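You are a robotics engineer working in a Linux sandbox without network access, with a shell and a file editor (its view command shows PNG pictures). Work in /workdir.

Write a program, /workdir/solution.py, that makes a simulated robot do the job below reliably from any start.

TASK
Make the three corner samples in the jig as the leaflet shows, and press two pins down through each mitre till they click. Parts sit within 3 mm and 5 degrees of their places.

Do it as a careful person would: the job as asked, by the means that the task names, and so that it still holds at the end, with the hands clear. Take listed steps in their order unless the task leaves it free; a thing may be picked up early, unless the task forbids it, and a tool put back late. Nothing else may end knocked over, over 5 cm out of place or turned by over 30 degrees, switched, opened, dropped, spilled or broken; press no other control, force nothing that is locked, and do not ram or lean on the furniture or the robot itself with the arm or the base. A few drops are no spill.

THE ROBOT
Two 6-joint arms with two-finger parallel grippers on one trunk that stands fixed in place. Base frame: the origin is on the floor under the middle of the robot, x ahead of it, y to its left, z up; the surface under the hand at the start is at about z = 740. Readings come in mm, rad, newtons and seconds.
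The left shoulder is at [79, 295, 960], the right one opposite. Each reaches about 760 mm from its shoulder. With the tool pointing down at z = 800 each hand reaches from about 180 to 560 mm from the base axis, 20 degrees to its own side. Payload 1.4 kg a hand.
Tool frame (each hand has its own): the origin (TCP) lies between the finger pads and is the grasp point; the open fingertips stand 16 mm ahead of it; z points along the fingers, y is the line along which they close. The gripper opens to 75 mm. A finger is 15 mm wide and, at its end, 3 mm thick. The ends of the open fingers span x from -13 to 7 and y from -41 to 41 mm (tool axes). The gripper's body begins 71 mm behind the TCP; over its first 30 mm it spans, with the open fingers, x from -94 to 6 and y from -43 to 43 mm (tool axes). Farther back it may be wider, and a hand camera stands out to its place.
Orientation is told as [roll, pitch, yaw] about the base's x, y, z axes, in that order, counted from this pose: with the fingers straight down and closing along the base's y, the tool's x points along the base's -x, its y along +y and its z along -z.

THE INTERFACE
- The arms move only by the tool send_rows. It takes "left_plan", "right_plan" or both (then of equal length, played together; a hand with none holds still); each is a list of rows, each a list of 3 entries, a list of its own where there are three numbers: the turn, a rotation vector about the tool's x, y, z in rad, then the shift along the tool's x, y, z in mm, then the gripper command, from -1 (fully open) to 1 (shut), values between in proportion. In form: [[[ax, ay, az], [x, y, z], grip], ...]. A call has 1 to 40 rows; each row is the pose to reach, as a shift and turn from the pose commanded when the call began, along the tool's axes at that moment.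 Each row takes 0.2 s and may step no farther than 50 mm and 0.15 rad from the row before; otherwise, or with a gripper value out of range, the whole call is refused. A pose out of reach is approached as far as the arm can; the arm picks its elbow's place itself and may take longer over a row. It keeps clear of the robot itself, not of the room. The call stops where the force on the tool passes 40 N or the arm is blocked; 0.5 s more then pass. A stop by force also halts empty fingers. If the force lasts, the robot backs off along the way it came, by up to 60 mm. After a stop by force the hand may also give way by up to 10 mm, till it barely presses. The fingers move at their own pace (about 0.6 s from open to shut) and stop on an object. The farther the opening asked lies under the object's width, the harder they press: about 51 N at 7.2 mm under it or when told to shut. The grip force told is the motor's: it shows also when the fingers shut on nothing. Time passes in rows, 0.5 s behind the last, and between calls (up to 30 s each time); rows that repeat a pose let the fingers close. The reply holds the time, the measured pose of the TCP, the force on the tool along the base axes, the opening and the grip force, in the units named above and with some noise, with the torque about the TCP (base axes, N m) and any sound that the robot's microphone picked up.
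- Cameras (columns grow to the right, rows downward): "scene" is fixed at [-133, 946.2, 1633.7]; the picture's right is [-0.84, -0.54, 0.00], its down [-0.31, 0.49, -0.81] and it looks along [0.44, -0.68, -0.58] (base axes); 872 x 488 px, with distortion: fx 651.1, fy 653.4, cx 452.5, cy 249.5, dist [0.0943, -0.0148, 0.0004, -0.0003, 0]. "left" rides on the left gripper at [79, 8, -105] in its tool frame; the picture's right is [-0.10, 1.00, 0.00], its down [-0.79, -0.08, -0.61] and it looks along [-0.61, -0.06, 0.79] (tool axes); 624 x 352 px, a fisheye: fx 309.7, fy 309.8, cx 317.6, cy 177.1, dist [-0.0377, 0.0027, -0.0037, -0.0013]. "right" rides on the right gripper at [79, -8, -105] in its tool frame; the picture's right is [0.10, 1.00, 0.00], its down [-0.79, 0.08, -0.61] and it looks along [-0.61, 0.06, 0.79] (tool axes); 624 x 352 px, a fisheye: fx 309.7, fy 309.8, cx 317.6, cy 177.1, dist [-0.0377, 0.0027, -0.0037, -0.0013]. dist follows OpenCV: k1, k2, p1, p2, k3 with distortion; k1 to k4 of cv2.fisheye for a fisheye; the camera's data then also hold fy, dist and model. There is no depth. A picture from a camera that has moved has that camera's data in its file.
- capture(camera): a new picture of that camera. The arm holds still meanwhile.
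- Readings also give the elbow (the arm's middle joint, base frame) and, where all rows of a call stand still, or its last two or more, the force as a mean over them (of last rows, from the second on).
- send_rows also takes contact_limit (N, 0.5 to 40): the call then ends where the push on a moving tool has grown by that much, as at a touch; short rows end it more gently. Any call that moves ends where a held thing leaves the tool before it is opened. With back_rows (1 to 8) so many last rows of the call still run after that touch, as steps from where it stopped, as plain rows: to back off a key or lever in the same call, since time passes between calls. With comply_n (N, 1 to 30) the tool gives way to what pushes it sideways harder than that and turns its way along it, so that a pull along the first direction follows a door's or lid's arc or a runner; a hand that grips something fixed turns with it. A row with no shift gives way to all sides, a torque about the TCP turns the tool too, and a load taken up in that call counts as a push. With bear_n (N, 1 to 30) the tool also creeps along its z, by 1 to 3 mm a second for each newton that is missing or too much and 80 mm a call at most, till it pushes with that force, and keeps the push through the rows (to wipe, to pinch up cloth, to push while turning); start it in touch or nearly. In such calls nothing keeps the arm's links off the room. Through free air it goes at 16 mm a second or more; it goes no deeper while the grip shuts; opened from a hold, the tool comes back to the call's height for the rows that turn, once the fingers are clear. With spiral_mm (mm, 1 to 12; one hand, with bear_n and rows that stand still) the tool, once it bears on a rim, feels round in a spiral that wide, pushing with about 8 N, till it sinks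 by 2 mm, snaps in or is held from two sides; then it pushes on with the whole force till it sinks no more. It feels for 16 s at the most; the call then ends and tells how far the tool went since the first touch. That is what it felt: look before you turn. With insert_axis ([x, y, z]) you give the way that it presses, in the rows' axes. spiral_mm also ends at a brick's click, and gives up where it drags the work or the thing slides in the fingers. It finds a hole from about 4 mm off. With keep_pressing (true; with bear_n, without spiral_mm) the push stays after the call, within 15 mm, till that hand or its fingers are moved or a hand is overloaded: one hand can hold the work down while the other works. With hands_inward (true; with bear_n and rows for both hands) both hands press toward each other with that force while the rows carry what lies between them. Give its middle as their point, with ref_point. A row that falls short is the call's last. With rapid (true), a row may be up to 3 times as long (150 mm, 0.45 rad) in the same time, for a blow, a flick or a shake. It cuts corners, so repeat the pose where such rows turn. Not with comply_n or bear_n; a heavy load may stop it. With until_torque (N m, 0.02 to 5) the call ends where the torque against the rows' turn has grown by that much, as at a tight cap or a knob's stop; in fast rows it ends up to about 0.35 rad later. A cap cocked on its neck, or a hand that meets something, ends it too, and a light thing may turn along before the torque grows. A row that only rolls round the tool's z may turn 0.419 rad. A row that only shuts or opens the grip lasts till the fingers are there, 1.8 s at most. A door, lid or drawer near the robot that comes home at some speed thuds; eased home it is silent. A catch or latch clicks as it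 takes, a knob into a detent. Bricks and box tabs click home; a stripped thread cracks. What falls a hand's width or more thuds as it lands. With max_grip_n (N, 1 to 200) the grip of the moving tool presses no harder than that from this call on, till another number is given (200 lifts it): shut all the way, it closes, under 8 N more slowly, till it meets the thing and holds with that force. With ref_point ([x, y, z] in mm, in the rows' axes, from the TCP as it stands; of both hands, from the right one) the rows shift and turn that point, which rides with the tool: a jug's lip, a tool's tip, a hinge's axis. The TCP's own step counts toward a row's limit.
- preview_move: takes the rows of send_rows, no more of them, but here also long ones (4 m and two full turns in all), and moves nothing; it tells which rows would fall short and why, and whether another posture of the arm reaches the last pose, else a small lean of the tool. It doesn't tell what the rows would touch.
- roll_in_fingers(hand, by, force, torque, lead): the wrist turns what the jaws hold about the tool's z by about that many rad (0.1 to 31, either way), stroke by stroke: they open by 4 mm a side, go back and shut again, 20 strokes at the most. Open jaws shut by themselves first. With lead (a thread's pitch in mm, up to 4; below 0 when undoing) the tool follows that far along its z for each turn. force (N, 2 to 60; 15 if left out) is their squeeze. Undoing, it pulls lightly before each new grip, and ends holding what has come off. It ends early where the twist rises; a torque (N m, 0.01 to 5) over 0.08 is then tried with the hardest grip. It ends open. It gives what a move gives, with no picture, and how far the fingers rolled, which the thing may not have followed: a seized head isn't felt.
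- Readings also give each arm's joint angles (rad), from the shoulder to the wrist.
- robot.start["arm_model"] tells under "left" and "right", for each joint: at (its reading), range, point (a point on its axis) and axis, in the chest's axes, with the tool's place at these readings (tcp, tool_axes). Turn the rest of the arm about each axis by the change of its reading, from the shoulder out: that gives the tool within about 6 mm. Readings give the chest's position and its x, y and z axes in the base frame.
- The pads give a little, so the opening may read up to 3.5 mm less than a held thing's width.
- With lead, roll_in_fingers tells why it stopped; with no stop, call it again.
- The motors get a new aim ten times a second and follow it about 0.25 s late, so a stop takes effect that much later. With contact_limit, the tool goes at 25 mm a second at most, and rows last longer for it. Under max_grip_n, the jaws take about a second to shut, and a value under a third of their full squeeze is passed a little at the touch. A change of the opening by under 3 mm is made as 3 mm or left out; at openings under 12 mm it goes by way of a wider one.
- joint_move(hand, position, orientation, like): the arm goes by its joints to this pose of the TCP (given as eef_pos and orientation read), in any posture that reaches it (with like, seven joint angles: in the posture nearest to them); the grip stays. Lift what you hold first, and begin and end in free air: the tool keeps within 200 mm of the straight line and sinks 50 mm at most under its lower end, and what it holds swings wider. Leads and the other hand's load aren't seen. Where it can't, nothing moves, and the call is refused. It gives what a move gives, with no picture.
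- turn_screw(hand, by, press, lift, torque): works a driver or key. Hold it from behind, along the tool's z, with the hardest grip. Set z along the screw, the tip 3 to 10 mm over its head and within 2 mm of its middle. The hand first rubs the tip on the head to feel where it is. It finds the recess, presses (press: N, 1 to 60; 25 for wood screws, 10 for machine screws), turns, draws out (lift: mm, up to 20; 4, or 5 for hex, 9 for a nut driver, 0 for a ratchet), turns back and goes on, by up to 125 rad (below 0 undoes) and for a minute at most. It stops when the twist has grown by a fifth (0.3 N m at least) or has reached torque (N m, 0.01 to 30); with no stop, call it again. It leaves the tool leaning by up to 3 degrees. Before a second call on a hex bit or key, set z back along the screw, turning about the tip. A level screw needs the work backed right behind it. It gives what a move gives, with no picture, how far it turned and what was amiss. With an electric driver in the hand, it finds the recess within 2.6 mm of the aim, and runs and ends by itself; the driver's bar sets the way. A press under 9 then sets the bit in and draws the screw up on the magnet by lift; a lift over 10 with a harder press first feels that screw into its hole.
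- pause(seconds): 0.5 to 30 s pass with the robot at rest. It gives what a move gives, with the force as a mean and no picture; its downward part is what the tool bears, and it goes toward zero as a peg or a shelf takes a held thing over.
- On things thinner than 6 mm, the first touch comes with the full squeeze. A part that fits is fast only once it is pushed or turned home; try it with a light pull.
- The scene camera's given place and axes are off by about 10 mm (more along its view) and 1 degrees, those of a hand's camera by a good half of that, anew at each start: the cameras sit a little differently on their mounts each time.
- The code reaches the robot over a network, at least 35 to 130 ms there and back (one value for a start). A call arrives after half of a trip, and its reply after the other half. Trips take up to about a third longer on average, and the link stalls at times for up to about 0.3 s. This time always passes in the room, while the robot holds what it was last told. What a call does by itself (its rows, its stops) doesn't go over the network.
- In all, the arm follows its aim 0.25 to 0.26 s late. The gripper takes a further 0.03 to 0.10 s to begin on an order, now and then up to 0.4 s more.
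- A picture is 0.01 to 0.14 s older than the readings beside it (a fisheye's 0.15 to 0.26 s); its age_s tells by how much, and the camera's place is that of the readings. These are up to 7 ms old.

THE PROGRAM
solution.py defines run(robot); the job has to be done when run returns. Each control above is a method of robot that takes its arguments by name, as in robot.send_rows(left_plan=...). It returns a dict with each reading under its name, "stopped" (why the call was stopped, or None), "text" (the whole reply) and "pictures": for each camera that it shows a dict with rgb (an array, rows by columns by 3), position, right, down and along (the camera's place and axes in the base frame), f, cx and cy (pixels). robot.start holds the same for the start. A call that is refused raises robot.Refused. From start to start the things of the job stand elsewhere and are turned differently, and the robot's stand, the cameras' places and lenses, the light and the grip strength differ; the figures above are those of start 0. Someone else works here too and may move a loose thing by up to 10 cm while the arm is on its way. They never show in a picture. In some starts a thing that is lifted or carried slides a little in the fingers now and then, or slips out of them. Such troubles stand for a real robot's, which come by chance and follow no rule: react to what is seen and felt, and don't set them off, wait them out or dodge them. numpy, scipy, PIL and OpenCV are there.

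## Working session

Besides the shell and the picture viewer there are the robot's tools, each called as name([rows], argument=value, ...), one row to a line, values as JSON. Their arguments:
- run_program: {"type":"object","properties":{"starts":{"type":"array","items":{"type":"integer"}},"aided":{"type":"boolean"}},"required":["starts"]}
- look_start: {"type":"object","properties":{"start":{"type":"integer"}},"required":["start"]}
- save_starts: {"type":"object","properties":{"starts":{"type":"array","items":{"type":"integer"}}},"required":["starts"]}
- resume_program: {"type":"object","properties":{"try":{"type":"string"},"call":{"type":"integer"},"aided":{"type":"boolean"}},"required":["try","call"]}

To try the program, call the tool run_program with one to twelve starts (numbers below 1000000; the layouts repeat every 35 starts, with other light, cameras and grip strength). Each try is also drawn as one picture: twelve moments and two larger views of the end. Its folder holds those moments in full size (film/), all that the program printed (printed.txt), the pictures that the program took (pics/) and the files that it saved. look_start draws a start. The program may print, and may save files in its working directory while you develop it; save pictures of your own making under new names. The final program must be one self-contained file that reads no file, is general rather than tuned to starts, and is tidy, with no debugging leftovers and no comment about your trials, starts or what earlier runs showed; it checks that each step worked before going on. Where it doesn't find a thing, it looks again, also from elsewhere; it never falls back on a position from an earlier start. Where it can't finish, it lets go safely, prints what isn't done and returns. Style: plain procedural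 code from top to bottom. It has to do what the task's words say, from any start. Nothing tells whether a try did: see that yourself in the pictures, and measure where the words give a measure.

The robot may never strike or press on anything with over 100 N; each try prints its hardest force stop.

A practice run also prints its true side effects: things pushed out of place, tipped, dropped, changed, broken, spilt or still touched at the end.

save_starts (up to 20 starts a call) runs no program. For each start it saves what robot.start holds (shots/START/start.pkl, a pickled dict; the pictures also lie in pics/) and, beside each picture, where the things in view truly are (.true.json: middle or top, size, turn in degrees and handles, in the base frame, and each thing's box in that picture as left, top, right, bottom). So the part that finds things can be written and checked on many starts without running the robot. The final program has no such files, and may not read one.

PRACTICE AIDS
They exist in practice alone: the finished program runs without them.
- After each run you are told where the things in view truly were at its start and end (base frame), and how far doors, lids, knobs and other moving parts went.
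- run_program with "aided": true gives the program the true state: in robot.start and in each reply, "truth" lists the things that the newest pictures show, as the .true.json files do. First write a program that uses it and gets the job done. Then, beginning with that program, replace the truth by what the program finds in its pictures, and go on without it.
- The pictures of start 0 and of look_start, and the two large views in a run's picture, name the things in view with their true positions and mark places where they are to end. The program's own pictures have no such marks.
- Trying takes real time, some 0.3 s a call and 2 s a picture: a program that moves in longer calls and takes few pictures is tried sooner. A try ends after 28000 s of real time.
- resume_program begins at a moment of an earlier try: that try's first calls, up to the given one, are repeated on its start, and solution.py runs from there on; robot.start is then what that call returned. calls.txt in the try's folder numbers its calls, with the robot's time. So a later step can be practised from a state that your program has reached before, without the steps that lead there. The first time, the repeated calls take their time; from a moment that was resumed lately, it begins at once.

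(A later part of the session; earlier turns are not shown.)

```bash
cd /workdir; ls; wc -l src/*.py dev/*.py; ls exp runs | tail -50
```

```text
L
build.py
cz.py
dev
exp
k0.py
k1.py
k2.py
k3.py
lst.py
mont.py
mp.py
ov.py
oz.py
pics
pl.py
pz.py
runs
shots
solution.py
src
src_bak24
src_bak25
src_bak31
src_bak33
src_bak34
start0
t1.py
t10.py
t11.py
t12.py
t13.py
t2.py
t20.py
t21.py
t22.py
t23.py
t24.py
t25.py
t26.py
t27.py
t28.py
t29.py
t3.py
t30.py
t31.py
t32.py
t4.py
t40.py
t41.py
t42.py
t5.py
t50.py
t51.py
t52.py
t53.py
t54.py
t55.py
t56.py
t57.py
t58.py
t59.py
t6.py
t60.py
t61.py
t62.py
t63.py
t64.py
t65.py
t66.py
t67.py
t68.py
t69.py
t7.py
t70.py
t71.py
t72.py
t73.py
t74.py
t75.py
t76.py
t77.py
t78.py
t79.py
t8.py
t80.py
t81.py
t82.py
t83.py
t84.py
t85.py
t86.py
t87.py
t88.py
t89.py
t9.py
tg.py
tmp
tr.py
up.py
v
zz.py
   166 src/a_geom.py
   209 src/b_vision.py
   105 src/c_models.py
   363 src/d_arm.py
   356 src/e_plan.py
   290 src/f_find.py
   247 src/g_legs.py
   307 src/h_pins.py
    32 src/i_run.py
    40 dev/ex.py
    56 dev/hooks.py
    43 dev/kin.py
    16 dev/lint.py
    77 dev/mdl.py
    32 dev/off.py
    46 dev/sim2d.py
     3 dev/sub.py
    21 dev/truth.py
   136 dev/vis.py
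  2545 total
022_start105
022_start106
022_start108
022_start109
022_start110
022_start111
023_start105
023_start111
023_start116
023_start119
024_start105
024_start111
024_start116
024_start119
025_start140
025_start152
026_start140
026_start152
027_start140
027_start143
027_start152
027_start154
027_start157
027_start168
028_start143
028_start152
028_start154
028_start157
029_start143
029_start157
030_start140
030_start143
030_start157
031_start143
032_start143
032_start152
032_start157
033_start175
033_start176
033_start178
033_start179
033_start181
033_start183
033_start184
033_start186
033_start188
033_start190
033_start191
033_start193
034_start175
```

```bash
cd /workdir; cat src/a_geom.py src/d_arm.py
```

```text
"""Makes three mitred corner samples in the pinning jig and pins them.

Lengths are in mm. The world frame is the job board's: its origin is the middle of the board's top, x points away
from the robot and y to the robot's left. Every picture of a hand's camera is matched against a solid model of the
board, which tells where the hand truly is; legs and pins are measured in the same pictures.
"""
import cv2
import numpy as np
from scipy.ndimage import correlate, gaussian_filter, map_coordinates, median_filter
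from scipy.spatial import ConvexHull
from scipy.spatial.transform import Rotation

S = {}  # all that the program knows about the robot and the job
HANDS = ('left', 'right')
SIDE = {'left': 1.0, 'right': -1.0}
OTHER = {'left': 'right', 'right': 'left'}
EYE = np.eye(4)
UP = np.array([0.0, 0.0, 1.0])


# ---------------------------------------------------------------- poses

def rot_x(a):
    c, s = np.cos(a), np.sin(a)
    return np.array([[1, 0, 0], [0, c, -s], [0, s, c]])


def rot_y(a):
    c, s = np.cos(a), np.sin(a)
    return np.array([[c, 0, s], [0, 1, 0], [-s, 0, c]])


def rot_z(a):
    c, s = np.cos(a), np.sin(a)
    return np.array([[c, -s, 0], [s, c, 0], [0, 0, 1]])


def rot_vec(w):
    return cv2.Rodrigues(np.array(w, float))[0]


def vec_of(R):
    return Rotation.from_matrix(R).as_rotvec()


def pose(R, p=(0, 0, 0)):
    T = np.eye(4)
    T[:3, :3], T[:3, 3] = R, p
    return T


def shift(p):
    return pose(np.eye(3), p)


def inv(T):
    return pose(T[:3, :3].T, -T[:3, :3].T @ T[:3, 3])


def apply(T, P):
    return np.asarray(P, float) @ T[:3, :3].T + T[:3, 3]


def twist(x):
    return pose(rot_vec(x[3:]), x[:3])


def untwist(T):
    return np.r_[T[:3, 3], vec_of(T[:3, :3])]


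def nudged(T, x):
    """T shifted by x[:3] and turned about its own origin by x[3:], both in the outer axes."""
    return pose(rot_vec(x[3:]) @ T[:3, :3], T[:3, 3] + x[:3])


def offset(T, base):
    """The x with nudged(base, x) == T."""
    return np.r_[T[:3, 3] - base[:3, 3], vec_of(T[:3, :3] @ base[:3, :3].T)]


def turned_about(point, w):
    R = rot_vec(w)
    return pose(R, point - R @ point)


def norm(v):
    return np.linalg.norm(v, axis=-1)


def unit(v):
    v = np.asarray(v, float)
    return v / (norm(v)[..., None] + 1e-12)


def grid(*axes):
    return np.stack(np.meshgrid(*axes, indexing='ij'), -1).reshape(-1, len(axes))


def firmness(*spread):
    return np.diag(1 / np.array(spread, float) ** 2)


# ---------------------------------------------------------------- the arms' geometry

DOWN = np.diag([-1.0, 1.0, -1.0])
JOINT_LOW = np.array([-2.583, -1.536, 0.40, -1.536, 0.035, -2.059])
JOINT_HIGH = np.array([3.019, 2.059, 3.054, 1.536, 3.107, 2.059])
TCP_FROM_WRIST = np.array([44, 0, 166.3])


def tool_pose(p, yaw=0.0, pitch=0.0):
    """Fingers down, leant away from the robot by pitch and then turned about the vertical by yaw."""
    return pose(rot_z(yaw) @ rot_y(-pitch) @ DOWN, p)


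def chain(hand, q):
    """The tool's pose in the base frame, and a point on each joint's axis with that axis."""
    s = -SIDE[hand]
    A = rot_z(s * q[0])
    foot = np.array([60, -s * 300, 960.0])
    shoulder = foot + A @ [20, 0, 0]
    elbow = shoulder + A @ rot_y(q[1]) @ [0, 0, 264]
    cuff = elbow + A @ rot_y(q[1] + q[2] - np.pi / 2) @ [245, 0, 60]
    D = A @ rot_y(q[1] + q[2] + q[3] - np.pi)
    wrist = cuff + D @ [0, 0, -74]
    F = D @ rot_x(-s * (q[4] - np.pi / 2))
    R = F @ rot_z(-s * q[5]) @ DOWN
    axes = np.array([s * A[:, 2], A[:, 1], A[:, 1], A[:, 1], -s * D[:, 0], -s * F[:, 2]])
    return pose(R, wrist + R @ TCP_FROM_WRIST), np.array([foot, shoulder, elbow, cuff, wrist, wrist]), axes


def forward(hand, q):
    return chain(hand, q)[0]


def inverse(hand, T):
    """Joint angles for tool poses in the base frame. Where the arm is too short, the elbow's is out of range."""
    s, M, fore = -SIDE[hand], T[..., :3, :3] @ DOWN, np.hypot(245, 60)
    x, y, z = np.moveaxis(T[..., :3, 3] - T[..., :3, :3] @ TCP_FROM_WRIST - [60, -s * 300, 960], -1, 0)
    heading = np.arctan2(y, x)
    aside = np.cos(heading)[..., None] * M[..., 1, :] - np.sin(heading)[..., None] * M[..., 0, :]
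    lean = np.arctan2(np.cos(heading) * M[..., 0, 2] + np.sin(heading) * M[..., 1, 2], M[..., 2, 2])
    x, z = np.hypot(x, y) + 74 * np.sin(lean) - 20, z + 74 * np.cos(lean)
    r = np.clip(np.hypot(x, z), 20, 263.999 + fore)
    q1 = np.arctan2(x, z) - np.arccos((r * r + 264 ** 2 - fore ** 2) / (2 * r * 264))
    q2 = np.arccos((r * r - 264 ** 2 - fore ** 2) / (2 * 264 * fore)) + np.arctan2(60, 245)
    return np.stack([s * heading, q1, q2, lean + np.pi - q1 - q2, np.pi / 2 + s * np.arcsin(aside[..., 2] * 0.999999),
                     -s * np.arctan2(aside[..., 0], aside[..., 1])], -1)


def joint_margins(q):
    return np.minimum(q - JOINT_LOW, JOINT_HIGH - q)


def jacobian(hand, q, point=(0, 0, 0)):
    """How a point of the tool moves, and the tool turns, with each joint (base axes)."""
    T, points, axes = chain(hand, q)
    return np.vstack([np.cross(axes, apply(T, point) - points).T, axes.T])


def gravity_torques(hand, q):
    T, points, axes = chain(hand, q)
    centres = np.array([points[1:3].mean(0), points[2:4].mean(0), points[3], points[4], apply(T, [-40, 0, -100])])
    weights = np.outer([1.4, 1.0, 0.45, 0.4, 0.65], -9.81e-3 * UP)
    return np.array([axes[j] @ np.cross(centres - points[j], weights)[max(j - 1, 0):].sum(0) for j in range(6)])


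# ---------------------------------------------------------------- where the hands truly are

ERROR_SPREAD = np.r_[0.05, [0.03] * 5, 30, 30, 10, [0.015] * 2, 0.002, 0.002, 0.02, 0.02, [3] * 3, [0.01] * 3, [0.008] * 6,
                     0.001, 0.0005, 0.0003, 0.0005, 0.0005, 0.0005]
LOCAL_SPREAD = np.array([0.6, 0.6, 0.6, 0.002, 0.002, 0.002])
PICTURE_SPREAD = np.array([0.2, 0.2, 0.2, 0.0007, 0.0007, 0.0007])


def error_terms(hand, q, play):
    """How joint offsets, the stand, sag, the tool's seat, gearing and play each would displace the tool."""
    T, points, _ = chain(hand, q)
    J, R, zero = jacobian(hand, q), T[:3, :3], np.zeros((3, 3))
    stand = np.block([[np.eye(3), np.cross(np.eye(3), T[:3, 3] - points[0]).T], [zero, np.eye(3)]])
    return np.hstack([J, stand[:, :5], (J * gravity_torques(hand, q))[:, 1:5], np.block([[R, zero], [zero, R]]),
                      J * (q - [0, 0.5, 1.5, 1, 1.57, 0]), J * play]) * ERROR_SPREAD


def error_links(arm, q, terms):
    """Covariance between the error at q and the errors seen so far."""
    near = np.exp(-0.5 * (norm(arm['seen q'] - q) / 0.4) ** 2)
    return terms @ arm['seen terms'].T + np.kron(near, np.diag(LOCAL_SPREAD ** 2))


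def learn_error(hand, T, noise):
    """Takes in that the tool was seen at T with this covariance (base axes)."""
    arm = S[hand]
    arm['seen'].append((arm['q'], error_terms(hand, arm['q'], arm['play']), offset(S['board'] @ T, forward(hand, arm['q'])), noise))
    if len(arm['seen']) > 60:
        apart = norm(arm['seen q'][:, None] - arm['seen q']) + np.tril(np.full((60, 60), np.inf))
        del arm['seen'][apart[:-8].min(1).argmin()]
    arm['seen q'], arm['seen terms'] = np.array([s[0] for s in arm['seen']]), np.vstack([s[1] for s in arm['seen']])
    K = np.vstack([error_links(arm, q, terms) for q, terms, _, _ in arm['seen']])
    for k, seen in enumerate(arm['seen']):
        K[6 * k:6 * k + 6, 6 * k:6 * k + 6] += seen[3] + np.diag(PICTURE_SPREAD ** 2)
    arm['seen inverse'] = np.linalg.inv(K)
    arm['seen weights'] = arm['seen inverse'] @ np.concatenate([s[2] for s in arm['seen']])
    arm['stand'] = shift(-(arm['seen weights'] @ arm['seen terms'] * ERROR_SPREAD)[6:9]) @ S['board']


def error_at(hand, q, play=0.0):
    arm = S[hand]
    return error_links(arm, q, error_terms(hand, q, play)) @ arm['seen weights'] if arm['seen'] else np.zeros(6)


def error_doubt(hand):
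    """Covariance of the tool's present true pose (base axes)."""
    arm = S[hand]
    terms = error_terms(hand, arm['q'], arm['play'])
    doubt = terms @ terms.T + np.diag(LOCAL_SPREAD ** 2 + PICTURE_SPREAD ** 2)
    if arm['seen']:
        links = error_links(arm, arm['q'], terms)
        doubt -= links @ arm['seen inverse'] @ links.T
    return doubt


def tool_at(hand, q, play=0.0):
    return inv(S['board']) @ nudged(forward(hand, q), error_at(hand, q, play))


def tool_now(hand):
    return tool_at(hand, S[hand]['q'], S[hand]['play'])


def joints_toward(hand, T):
    """The joint readings at which the tool truly is at T, be they in range or not."""
    goal = S['board'] @ T
    q = inverse(hand, goal)
    for _ in range(3 if q[2] < 0.9 else 2):
        q = inverse(hand, nudged(goal, -error_at(hand, q)))
    return q


def joints_for(hand, T):
    q = joints_toward(hand, T)
    return q if joint_margins(q).min() > 0.03 else None


def world_items():
    items = [(S['board body'], EYE), (S['jig body'], S['jig'])]
    return items + [(leg['body'], leg['pose']) for leg in S['legs'] if leg['pose'] is not None]


def carried_items(hand, T):
    arm = S[hand]
    return hand_items(T, arm['gap']) + ([(arm['holds']['body'], T @ arm['grasp'])] if arm['holds'] else [])


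def seen_from(camera, items):
    view = inv(camera)
    return [(body, view @ T) for body, T in items]


def blueness(picture):
    """About 1 where the picture has the board's colour, about -1 elsewhere."""
    logs = np.log(picture['soft'] + 10)
    blue = logs[..., 2] - logs[..., 1]
    return np.clip((blue - np.percentile(blue[logs.mean(2) > 4], 93) + 0.14) / 0.06, -1, 1).astype(np.float32)


def align_roughly(picture, camera, own, span):
    """Turns the camera till the board's blue lies where the picture is blue."""
    uv = grid(np.arange(6, 620, 7.0), np.arange(4, 350, 7.0))
    rays = pixel_rays(picture, uv)
    free = in_frame(picture, uv) & (cast(own, rays)[1] < 0)
    rays, seen = rays[free], sample(blueness(picture), uv[free])
    rows, columns = np.arange(-60, 410, 4.0), np.arange(-60, 690, 4.0)
    wide = pixel_rays(picture, grid(rows, columns)[:, ::-1])
    for reach, n in ((span, 11), (span / 4, 7)):
        due = cast(seen_from(camera, world_items()), wide)[2] == MATERIAL['blue']
        due = cv2.GaussianBlur(2 * due.reshape(len(rows), -1).astype(np.float32) - 1, (0, 0), 0.8)
        turns = grid(*[np.linspace(-reach, reach, n)] * 3)
        scores = [(sample(due, (project(picture, rays @ rot_vec(w).T) + 60) / 4) * seen).mean() - 0.3 * w @ w for w in turns]
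        camera = camera @ pose(rot_vec(turns[np.argmax(scores)]))
    return camera


def listen(reply):
    S['clicked'] |= 'snap' in reply['text']
    return reply


def capture(camera):
    return prepared(listen(S['robot'].capture(camera=camera))['pictures'][camera])


def locate(hand, picture, strained=False):
    """Finds the camera's true pose from the board and the jig, and learns the error of an unstrained arm from it."""
    arm = S[hand]
    mount, expected = arm['mount'], tool_now(hand)
    picture['own'] = own = seen_from(mount, carried_items(hand, EYE))
    axes = np.kron(np.eye(2), (S['board'] @ expected)[:3, :3])
    doubt = axes.T @ error_doubt(hand) @ axes + np.diag([2, 2, 2, 0.004, 0.004, 0.004]) ** 2 * strained
    blur = np.sqrt(np.trace(doubt[:3, :3]) / 200 ** 2 + np.trace(doubt[3:, 3:])) * picture['f']
    world = world_items()

    def views(T):
        return [(picture, seen_from(T @ mount, world) + own, (0, 1))]

    best = None
    for span in (0, 0.11) if blur < 10 else (0.11, 0.2):
        if span:
            start = align_roughly(picture, expected @ mount, own, span) @ inv(mount)
            fit = refine(start, views, firmness(15, 15, 15, 0.05, 0.05, 0.05), (20, 10, 6, 3))
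        else:
            fit = refine(expected, views, np.linalg.inv(9 * doubt), (10, 5, 3) if blur > 2.5 else (5, 3))
        if best is None or fit['score'] > best['score'] + 0.05:
            best = fit
        if best['score'] > 0.42 or best['due'] < 25:
            break
    picture['located'] = best['score'] > 0.36 and best['due'] > 25
    if picture['located'] and not strained:
        learn_error(hand, best['pose'], axes @ np.linalg.inv(best['gained'] / 8 + firmness(50, 50, 50, 0.2, 0.2, 0.2)) @ axes.T)
    picture['fit'], picture['hand'] = best, hand
    picture['tool'] = best['pose'] if picture['located'] else expected
    picture['pose'] = picture['tool'] @ mount
    return picture


def look(hand, strained=False):
    return locate(hand, capture(hand), strained)


def find_mount(hand, picture):
    """How the camera truly sits on its gripper, from the fingers' outlines in its picture."""
    def views(mount):
        return [(picture, seen_from(mount, hand_items(EYE, S[hand]['gap'])), (0, 1))]

    told, fits = inv(forward(hand, S[hand]['q'])) @ picture['told'], []
    for step in sorted(grid([0, -6, 6], [0, -5, 5], [0, -6, 6]).tolist(), key=np.linalg.norm):
        fits.append(refine(shift(step) @ told, views, firmness(3.5, 3.5, 6.5, 0.006, 0.006, 0.006), (30, 16, 8, 4, 3)))
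        if fits[-1]['score'] > 0.44:
            break
    return max(fits, key=lambda fit: fit['score'])['pose']


def find_board(pictures):
    """The board's pose in the base frame, roughly, from where the hands' cameras see its blue and its wood."""
    spots, seen = [], []
    for hand, picture in pictures.items():
        uv = grid(np.arange(6, 620, 9.0), np.arange(4, 350, 9.0))
        rays = pixel_rays(picture, uv)
        down = rays @ picture['told'][:3, :3].T
        use = in_frame(picture, uv) & (down[:, 2] < -0.35)
        use &= cast(seen_from(S[hand]['mount'], hand_items(EYE, S[hand]['gap'])), rays)[1] < 0
        eye = picture['told'][:3, 3]
        spots.append((eye + down[use] * (755 - eye[2]) / down[use, 2:])[:, :2])
        logs = np.log(sample(picture['soft'], uv[use]) + 10)
        seen.append(np.c_[sample(blueness(picture), uv[use]), np.clip((logs[:, 0] - logs[:, 2] - 0.3) / 0.15, 0, 1)])
    spots, seen = np.vstack(spots), np.vstack(seen)
    cells = grid(np.arange(-500, 501, 5.0), np.arange(-700, 701, 5.0), [3.0])
    wood = np.any([((cells > low) & (cells < high)).all(1) for body in (S['board body'], S['jig body'])
                   for low, high in zip(body['low'], body['high'])], 0)
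    blue = (np.abs(cells[:, :2]) < [165, 430]).all(1) & ~wood
    behind_jig = (np.abs(cells[:, :2] - [160, 0]) < [60, 230]).all(1)
    due = np.c_[np.where(blue, 1, -1), np.where(wood, 3, -3 * blue)] * ~behind_jig[:, None]
    due = cv2.GaussianBlur(due.reshape(201, 281, 2).astype(np.float32), (0, 0), 1.5)
    best = np.array([480.0, 0.0, 0.0])
    for reach, counts in (((220, 360, 0.3), (23, 31, 7)), ((24, 30, 0.06), (7, 7, 7))):
        tries = best + grid(*[np.linspace(-r, r, n) for r, n in zip(reach, counts)])
        scores = [(sample(due, (((spots - (x, y)) @ rot_z(yaw)[:2, :2] + (500, 700)) / 5)[:, ::-1]) * seen).sum()
                  for x, y, yaw in tries]
        best = tries[np.argmax(scores)]
    return pose(rot_z(best[2]), (best[0], best[1], 749))


# ---------------------------------------------------------------- moving the arms

STIFFNESS = np.array([80.0, 80.0, 80.0, 11.0, 11.0, 11.0])  # N m per rad
PLAY = np.array([33, 7, 1, 5, 13, 5]) * 1e-4  # a motor turns this far to either side before its link follows
LEAST_SLIP = np.array([0.002, 0.005, 0.005, 0.005, 0.004, 0.004])
SLIP_SPREAD = np.array([0.0014, 0.003, 0.004, 0.0035, 0.0022, 0.0023])


def friction_lead(hand, ways, q=None):
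    """How far each joint's aim has to lead for the joint to slide one way (1 or -1), or to rest at ease (0)."""
    load = abs(gravity_torques(hand, S[hand]['q'] if q is None else q)[1])
    return np.array([0, -2, -2, 0, 0, 0]) * 1e-3 + ways * np.array([8, 5.5 + 1.1 * load, 8, 10.3, 11, 7.2]) * 1e-3


def take_readings(reply):
    S['reply'] = listen(reply)
    for hand in HANDS:
        arm = S[hand]
        T = pose(Rotation.from_euler('xyz', reply[hand + '_orientation']).as_matrix() @ DOWN, reply[hand + '_eef_pos'])
        q = np.delete(reply[hand + '_joint angles'], 2)
        scale = np.array([1 / 0.08] * 3 + [1 / 0.0004] * 3)  # the pose is told more finely than the joints are
        A = np.vstack([jacobian(hand, q) * scale[:, None], np.eye(6) / 0.0005])
        q = q + np.linalg.lstsq(A, np.r_[offset(T, forward(hand, q)) * scale, np.zeros(6)], rcond=None)[0]
        arm['q'] = np.clip(arm.get('q', q), q - PLAY, q + PLAY)
        arm['play'] = (q - arm['q']) / PLAY
        arm['gap'], arm['squeeze'] = reply[hand + '_finger_gap'], reply[hand + '_finger_force']
        arm['force'] = np.array(reply.get(hand + '_mean force') or reply[hand + '_ft_force'])
        arm.setdefault('aim', arm['q'])


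def rows_for(hand, aims):
    back, grip = inv(forward(hand, S[hand]['aim'])), 1 - S[hand]['opening'] / 37.5
    steps = [untwist(back @ forward(hand, q)) for q in aims]
    return [[step[3:].tolist(), step[:3].tolist(), grip] for step in steps]


def send(hand, aims, **options):
    """Sends joint aims, one a row where they lie near enough together. Tells whether all of them ran."""
    aims = np.clip(aims, JOINT_LOW - [0, 0, 0.1, 0, 0, 0], JOINT_HIGH)
    aims = [q for a, b in zip([S[hand]['aim'], *aims], aims) for q in between(hand, a, b, 45, 0.14)]
    for k in range(0, len(aims), 40):
        part = aims[k:k + 40]
        reply = S['robot'].send_rows(**{hand + '_plan': rows_for(hand, part)}, **options)
        S[hand]['aim'] = part[-1]
        take_readings(reply)
        if reply['stopped'] or 'short' in reply['text'] or 'out of reach' in reply['text']:
            note('  STOP', hand, reply['stopped'], extra(), tool_now(hand)[:3, 3])
            S[hand].update(aim=S[hand]['q'], stopped=True)
            return False
    return True


def between(hand, a, b, step, turn=0.11):
    """Evenly spaced joint angles after a, up to b."""
    probes = [forward(hand, q) for q in np.linspace(a, b, 5)]
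    moves = np.array([offset(y, x) for x, y in zip(probes, probes[1:])])
    n = int(np.ceil(4 * max(norm(moves[:, :3]).max() / step, norm(moves[:, 3:]).max() / turn, 1e-6)))
    return list(np.linspace(a, b, n + 1)[1:])


def follow(hand, path, extra=0.0):
    """Runs through joint angles, with each joint's aim leading by its friction's lag, and comes to rest."""
    arm = S[hand]
    lead, last, aims = friction_lead(hand, 0), arm['q'], []
    for q in path:
        moving = np.abs(q - last) > 0.0015
        lead = np.where(moving, friction_lead(hand, np.sign(q - last), q), lead)
        last = np.where(moving, q, last)
        aims.append(last + lead + extra)
    return send(hand, aims + aims[-1:])


def jump(hand, q):
    """Goes to joint angles by the robot's own joint move."""
    T = forward(hand, q)
    try:
        reply = S['robot'].joint_move(hand=hand, position=T[:3, 3].tolist(), like=np.insert(q, 2, 0).tolist(),
                                      orientation=Rotation.from_matrix(T[:3, :3] @ DOWN).as_euler('xyz').tolist())
    except S['robot'].Refused:
        note('  REFUSED', sys.exc_info()[1])
        send(hand, [q])
        return
    take_readings(reply)
    note('  STOP jump', hand, reply['stopped']) if reply['stopped'] else None
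    S[hand].update(aim=S[hand]['q'] if reply['stopped'] else q, stopped=bool(reply['stopped']))


def ease(hand):
    """Takes the strain off all joints."""
    send(hand, [S[hand]['q'] + friction_lead(hand, 0)])


def rest(hand):
    """Eases an arm in free air. Rows only add to the last aim, so their errors add up; a joint move sets the aim anew."""
    jump(hand, S[hand]['q'] + friction_lead(hand, 0))


def set_gap(hand, opening, **options):
    S[hand]['opening'] = opening
    return send(hand, [S[hand]['aim']] * 4, **options)


def line(hand, goal, step=10.0):
    """Joint angles along the straight way from the tool's present pose to the goal; None if part is out of reach."""
    start = tool_now(hand)
    way = offset(goal, start)
    n = int(np.ceil(max(norm(way[:3]) / step, norm(way[3:]) / 0.06, 1e-6)))
    path = [joints_for(hand, nudged(start, way * k / n)) for k in range(1, n + 1)]
    return None if any(q is None for q in path) else path


def board_jacobian(hand, point):
    return np.kron(np.eye(2), S['board'][:3, :3].T) @ jacobian(hand, S[hand]['q'], point)


def settle(hand, goal, point, within, tries, slope=UP):
    """Brings a point of the tool to where it is with the tool at goal, within (across the slope, in height, in turn).

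    The joints stick and slip, so each try moves only those that promise most and leaves the others at ease.
    """
    arm, urge, metric = S[hand], np.zeros(6), np.eye(6)
    metric[:2, 2] = -slope[:2]
    metric /= np.repeat(within, (2, 1, 3))[:, None]
    choices = grid(*[(False, True)] * 6)[1:]
    for _ in range(tries):
        miss = metric @ offset(goal @ shift(point), tool_now(hand) @ shift(point))
        if max(norm(miss[:2]), abs(miss[2]), norm(miss[3:])) < 1:
            break
        J = metric @ board_jacobian(hand, point)
        steps = np.linalg.solve((J.T @ J) * choices[:, None] * choices[..., None] + np.eye(6), ((J.T @ miss) * choices)[..., None])[..., 0]
        steps = np.sign(steps) * np.maximum(np.abs(steps), LEAST_SLIP) * choices
        step = steps[np.argmin(norm(miss - steps @ J.T) ** 2 + choices @ (norm(J.T) * SLIP_SPREAD) ** 2)]
        before = arm['q']
        urge = np.where(urge * step > 0, urge, 0)
        send(hand, [before + step + friction_lead(hand, np.sign(step)) + urge])
        urge = np.where((arm['q'] - before) * step < 0.35 * step ** 2, urge + np.sign(step) * 0.6 * LEAST_SLIP, 0)


def begin(robot):
    S.clear()
    S.update(robot=robot, jig=EYE, pins=list(PIN_PLACES), seeking=True, pinned=[], clicked=False)
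    build_models()
    S['legs'] = [{'kind': kind, 'colour': colour, 'body': S['leg body'][kind, colour], 'pose': None, 'seated': False,
                  'last seen': None} for kind in LEG_AXES for colour in LEG_COLOURS]
    S['holes'] = {(colour, k): np.array([JIG_X, STATION_Y[colour] + y, SAMPLE_TOP])
                  for k, y in enumerate(HOLES_Y) for colour in LEG_COLOURS}
    for hand in HANDS:
        S[hand] = {'seen': [], 'holds': None, 'opening': 75.0, 'stopped': False}
    take_readings(robot.start)
    pictures = {hand: prepared(robot.start['pictures'][hand]) for hand in HANDS}
    for hand, picture in pictures.items():
        S[hand]['mount'], S[hand]['lens'] = find_mount(hand, picture), picture
        S[hand]['open view'] = open_view(hand)
    S['board'] = find_board(pictures)
    for hand, picture in pictures.items():
        locate(hand, picture)
```

```bash
cd /workdir; cat src/g_legs.py
```

```text
# ---------------------------------------------------------------- handling the legs

def fit_leg(leg, T, pictures, spread, reaches):
    """Refines a leg's pose T in located pictures; spread is its doubt along and about the board's axes."""
    others = [item for item in world_items() if item[0] is not leg['body']]
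    backdrops = [seen_from(picture['pose'], others) + picture['own'] for picture in pictures]
    axes = np.kron(np.eye(2), T[:3, :3])

    def views(X):
        return [(picture, seen_from(picture['pose'], [(leg['body'], X)]) + backdrop, (0,))
                for picture, backdrop in zip(pictures, backdrops)]

    return refine(T, views, axes.T @ firmness(*spread) @ axes, reaches)


def fit_grasp(hand, picture, grasp):
    """Refines the held leg's pose in the tool's frame."""
    arm = S[hand]
    backdrop = seen_from(picture['pose'], world_items()) + seen_from(arm['mount'], hand_items(EYE, arm['gap']))
    axes = np.kron(np.eye(2), grasp[:3, :3])

    def views(X):
        return [(picture, seen_from(arm['mount'], [(arm['holds']['body'], X)]) + backdrop, (0,))]

    return refine(grasp, views, axes.T @ firmness(2, 0.4, 2, 0.01, 0.04, 0.01) @ axes, (10, 5, 3))


def still_held(hand):
    """Tells whether the leg is still in the fingers, and measures how it sits there: it may have slid."""
    arm = S[hand]
    if arm['gap'] < 10:
        note('  LOST', arm['gap'], extra())
        arm['holds']['last seen'], arm['holds'] = tool_now(hand)[:3, 3], None
        return False
    picture = look(hand)
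    fit = fit_grasp(hand, picture, arm['grasp'])
    if fit['score'] < 0.85 * arm['grasp score'] or norm(offset(fit['pose'], arm['grasp']) / np.repeat([2.5, 0.05], 3)) > 1:
        slid = [fit_grasp(hand, picture, shift((x, 0, z)) @ turned_about(PAD, (0, turn, 0)) @ arm['grasp'])
                for x, z, turn in grid([-8, 0, 8], [-4, 5], [-0.2, 0, 0.2])]
        note('  slid?', '%.2f' % fit['score'], '%.2f' % max(other['score'] for other in slid))
        fit = max([fit] + slid, key=lambda other: other['score'] + 0.06 * (other is fit))
    note('  grasp', DEV['n'], '%.2f %d' % (fit['score'], fit['due']), mm(offset(fit['pose'], arm['grasp'])))
    if fit['score'] > 0.2:
        arm['grasp'], arm['grasp score'] = fit['pose'], fit['score']
    return True


def between_pads(grasp):
    """A leg's pose in the tool's frame, once the pads have squared and centred it."""
    k = np.abs(grasp[1, :3]).argmax()
    grasp = turned_about(PAD, np.cross(grasp[:3, k] * np.sign(grasp[1, k]), (0, 1, 0))) @ grasp
    return shift((0, -grasp[1, 3], 0)) @ grasp


def back_off(hand):
    T = tool_now(hand)
    return slide_to(hand, T @ BACK_OFF) or slide_to(hand, T @ shift((0, 0, -25)))


def pick(leg, move, fresh):
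    """Grips a leg and lifts it. If it isn't there, its pose is forgotten; a fresh pose outweighs a poor close view."""
    hand, arm = move['hand'], S[move['hand']]
    arm['opening'], leg['last seen'] = move['width'] + move['from']['spread'], leg['pose'][:3, 3]
    T = tools_at(move['from'], move['grasp'])
    move_to(hand, T @ BACK_OFF)
    for _ in range(2):
        fit = fit_leg(leg, leg['pose'], [look(hand)], (3, 3, 0.3, 0.01, 0.01, 0.08), (12, 6, 3))
        note('  leg', DEV['n'], '%.2f %d' % (fit['score'], fit['due']), mm(offset(fit['pose'], leg['pose'])))
        if fit['score'] > 0.27:
            leg['pose'] = fit['pose']
        elif fit['score'] < 0.17 and not fresh:
            slide_to(hand, T @ BACK_OFF)
            leg['pose'] = None
            return False
        T = tools_at(dict(move['from'], pose=leg['pose']), move['grasp'])
        slide_to(hand, T @ shift((0, 0, -14)))
    slide_to(hand, T)
    settle(hand, T, PAD, (1.5, 1.2, 0.03), 6)
    grasp, leg['pose'] = inv(tool_now(hand)) @ leg['pose'], None
    set_gap(hand, 0.0)
    note('  gap', arm['gap'], mm(offset(tool_now(hand), T)))
    if abs(arm['gap'] - move['width'] + 1) > 3.5:
        set_gap(hand, move['width'] + move['from']['spread'])
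        back_off(hand)
        return False
    arm.update({'holds': leg, 'grasp': between_pads(grasp), 'grasp score': 0.4, 'width': move['width']})
    slide_to(hand, shift(move['from']['way'][0]) @ T)
    return still_held(hand)


def carry_to(hand, T):
    return slide_to(hand, T @ inv(S[hand]['grasp']))


def held_pose(hand):
    return tool_now(hand) @ S[hand]['grasp']


def leading(hand, point, force):
    """How far the joints' aims have to lead for a point of the tool to push with that force."""
    return board_jacobian(hand, point)[:3].T @ force / STIFFNESS * 1.13e-3


def shake(hand, point, miss, force):
    """Presses a point of the tool down lightly and urges it to all sides with a force, most of all against its miss."""
    arm = S[hand]
    sink = np.linalg.solve(board_jacobian(hand, point), [0, 0, -1, 0, 0, 0]) * [0, 1, 1, 0, 0, 0]
    middle = arm['q'] + leading(hand, point, np.r_[np.clip(-0.35 * miss[:2], -1.2, 1.2), -1.5])
    middle += friction_lead(hand, np.sign(sink) * (np.abs(sink) > 0.0007))
    circle = [middle + leading(hand, point, [-force * np.cos(a), force * np.sin(a), 0]) for a in np.arange(9) * np.pi / 4]
    send(hand, [middle] + circle + [middle])


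def hover(hand, T, point, within):
    """Brings the held leg to T, with most care for one point of it."""
    carry_to(hand, T)
    settle(hand, T @ inv(S[hand]['grasp']), apply(S[hand]['grasp'], point), (within, 1.5, 0.015), 8)


def enter_pocket(hand, place, aside):
    """Leads the held upright's foot into its pocket. Tells whether it will slide home when it is let go."""
    home, foot = seat(S[hand]['holds']), (0, 0, -50)
    hover(hand, shift((aside - 0.5, 0.5, 49)) @ home, foot, 0.8)
    carry_to(hand, shift((aside - 0.5, 0, 36)) @ home)
    for force in (1.5, 1.5, 2.5, 2.5, 0):
        miss = apply(held_pose(hand), foot) - apply(home, foot)
        note('  foot', miss, S[hand]['force'], legtruth(hand))
        if miss[2] < 39.3:
            carry_to(hand, place['pose'])
            return True
        if force:
            shake(hand, apply(S[hand]['grasp'], foot), miss - (aside, 0, 0), force)
    return miss[2] < 43.2 and norm(miss[:2]) < 4


def enter_channel(hand, place, aside):
    """Lowers the held lying leg into its channel, or onto the near edge of it. Tells whether it got there."""
    foot, goal = (0, 0, -9), shift((aside / 2, 0, 0)) @ place['pose']
    lift = goal[2, 3] - seat(S[hand]['holds'])[2, 3]
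    hover(hand, shift((0, 1, max(14 - lift, 4.5))) @ goal, foot, 0.6)
    note('  above', mm(offset(held_pose(hand), goal)))
    carry_to(hand, shift((0, 0.5, -1.5)) @ goal)
    for force in (1.5, 1.5, 0):
        miss = apply(held_pose(hand), foot) - apply(goal, foot)
        note('  down', 'tilt %.0f lift %.1f' % (np.degrees(place['tilt']), lift), miss, S[hand]['force'], legtruth(hand))
        if miss[2] < 2 and miss[0] < 2:
            return True
        if force:
            shake(hand, apply(S[hand]['grasp'], foot), miss, force)
    return miss[2] + lift < 11 and abs(miss[0]) < 4


def tip_in(hand):
    """Barely frees a lying leg that leans in its channel, and strokes its top upright with the nearer finger's tip."""
    arm = S[hand]
    set_gap(hand, arm['width'] + 3.7)
    note('  free', arm['gap'], legtruth(hand))
    T, elbow = tool_now(hand), min(arm['q'][2], 0.9)
    tip = np.array([0.3 - 6.2 * np.sign(T[2, 0]), -np.sign(T[0, 1]) * arm['gap'] / 2, 16])
    for x, z in ((-10, 110), (-3.5, 118)):
        goal = apply(S['jig'], (JIG_X + x, apply(T, tip)[1], z))
        tools = [pose(rot_y(-more) @ T[:3, :3], goal) @ shift(-tip) for more in np.arange(0, 0.2, 0.015)]
        tool = next((tool for tool in tools if joints_toward(hand, tool)[2] > elbow), tools[-1])
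        follow(hand, between(hand, arm['q'], joints_toward(hand, tool), 2.5))
        note('  tip', apply(T, tip) - (JIG_X, 0, 0), apply(tool_now(hand), tip) - (JIG_X, 0, 0), legtruth(hand))


def seat_guesses(leg):
    """Poses in which a leg may be left in its seat or stuck above it."""
    if leg['kind'] == 'upright':
        return [shift(lift * UP) @ seat(leg) for lift in range(0, 43, 7)]
    return [seat(leg) @ pose(rot_y(-tilt), (x, 0, lift))
            for tilt, x, lift in ((0, 0, 0), (0.2, -1.5, 5.5), (0.42, -2, 5.3), (0.65, -1.5, 4), (-0.25, 0.4, 1.7), (0, 0, 6))]


def check_seat(leg, pictures):
    """Looks, from more sides while that is unclear, whether the leg is all the way down in its seat, or stuck above it."""
    guesses, leg['pose'] = seat_guesses(leg), seat(leg)
    for _ in range(3):
        look_for(apply(leg['pose'], LEG_SPOTS[::20] @ LIKE_UPRIGHT[leg['kind']][:3, :3]) * (1, 1, 0) + SAMPLE_TOP * UP, 170, pictures)
        fits = [fit_leg(leg, guess, pictures, (0.3, 0.5, 0.6, 0.008, 0.015, 0.008), (5, 3)) for guess in guesses]
        home = [norm(offset(fit['pose'], guesses[0]) / [2.5, 2.5, 2.2, 0.05, 0.09, 0.05]) < 1 for fit in fits]
        yes, no = [max([fit['score'] for fit, there in zip(fits, home) if there == side], default=0) for side in (True, False)]
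        note('  sits', DEV['n'], np.array([fit['score'] for fit in fits]), np.array(home) * 1, mm(offset(fits[0]['pose'], guesses[0])), legtruth(None, leg))
        if max(yes, no) > 0.3 and abs(yes - no) > 0.07:
            break
    leg['seated'] = yes > max(no - 0.03, 0.22)
    leg['pose'] = guesses[0] if leg['seated'] else max(fits, key=lambda fit: fit['score'])['pose'] if no > 0.27 else None


def put(hand, wanted):
    """Sets the held leg down at a place or, where that cannot be done, at a resting place."""
    arm, leg, place = S[hand], S[hand]['holds'], wanted
    for attempt, aside in enumerate((0, 0, -2.5, 2.5, 0, 0)):
        place = destination(hand, place if attempt < 4 else None)
        if place is None:
            break
        for k, step in enumerate(place['way'][::-1]):
            (slide_to if k else move_to)(hand, shift(step) @ place['pose'] @ inv(arm['grasp']))
            if not still_held(hand):
                return
        if destination(hand, place) is not place:
            continue
        if 'seat' in place:
            reached = (enter_pocket if leg['kind'] == 'upright' else enter_channel)(hand, place, aside)
        else:
            hover(hand, shift(12 * UP) @ place['pose'], (0, 0, -45 * (leg['kind'] == 'upright')), 3)
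            carry_to(hand, shift(-1.5 * UP) @ place['pose'])
            reached = held_pose(hand)[2, 3] < place['pose'][2, 3] + 5
        if reached:
            break
        ease(hand)
        carry_to(hand, shift(12 * UP) @ held_pose(hand))
    ease(hand)
    leg['pose'] = held_pose(hand)
    leg['last seen'], arm['holds'] = leg['pose'][:3, 3], None
    if place and 'tilt' in place and leg['pose'][2, 3] > seat(leg)[2, 3] + 3.5:
        note('  lean', legtruth(hand, leg))
        tip_in(hand)
    set_gap(hand, arm['width'] + (place['spread'] if place else 14))
    note('  open', legtruth(hand, leg))
    back_off(hand)
    if place and 'seat' in place:
        check_seat(leg, [look(hand)])
    else:
        fit = fit_leg(leg, leg['pose'], [look(hand)], (3, 3, 3, 0.05, 0.05, 0.05), (12, 6, 3))
        note('  rests', DEV['n'], '%.2f %d' % (fit['score'], fit['due']), mm(offset(fit['pose'], leg['pose'])))
        leg['pose'] = at_rest(fit['pose']) if fit['score'] > 0.24 and 'seat' not in wanted else None


def seat_leg(leg):
    """Brings a leg to its seat, by as many moves as that takes."""
    for _ in range(8):
        fresh = leg['pose'] is None
        if fresh:
            find_again(leg)
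        move = None if leg['pose'] is None or leg['seated'] else plan_move(leg)
        note(leg['kind'], leg['colour'], 't %.0f' % S['reply']['clock'], move and describe(leg, move))
        if move is None:
            return
        park(OTHER[move['hand']])
        if pick(leg, move, fresh):
            put(move['hand'], move['to'])
        if leg['seated']:
            return
```

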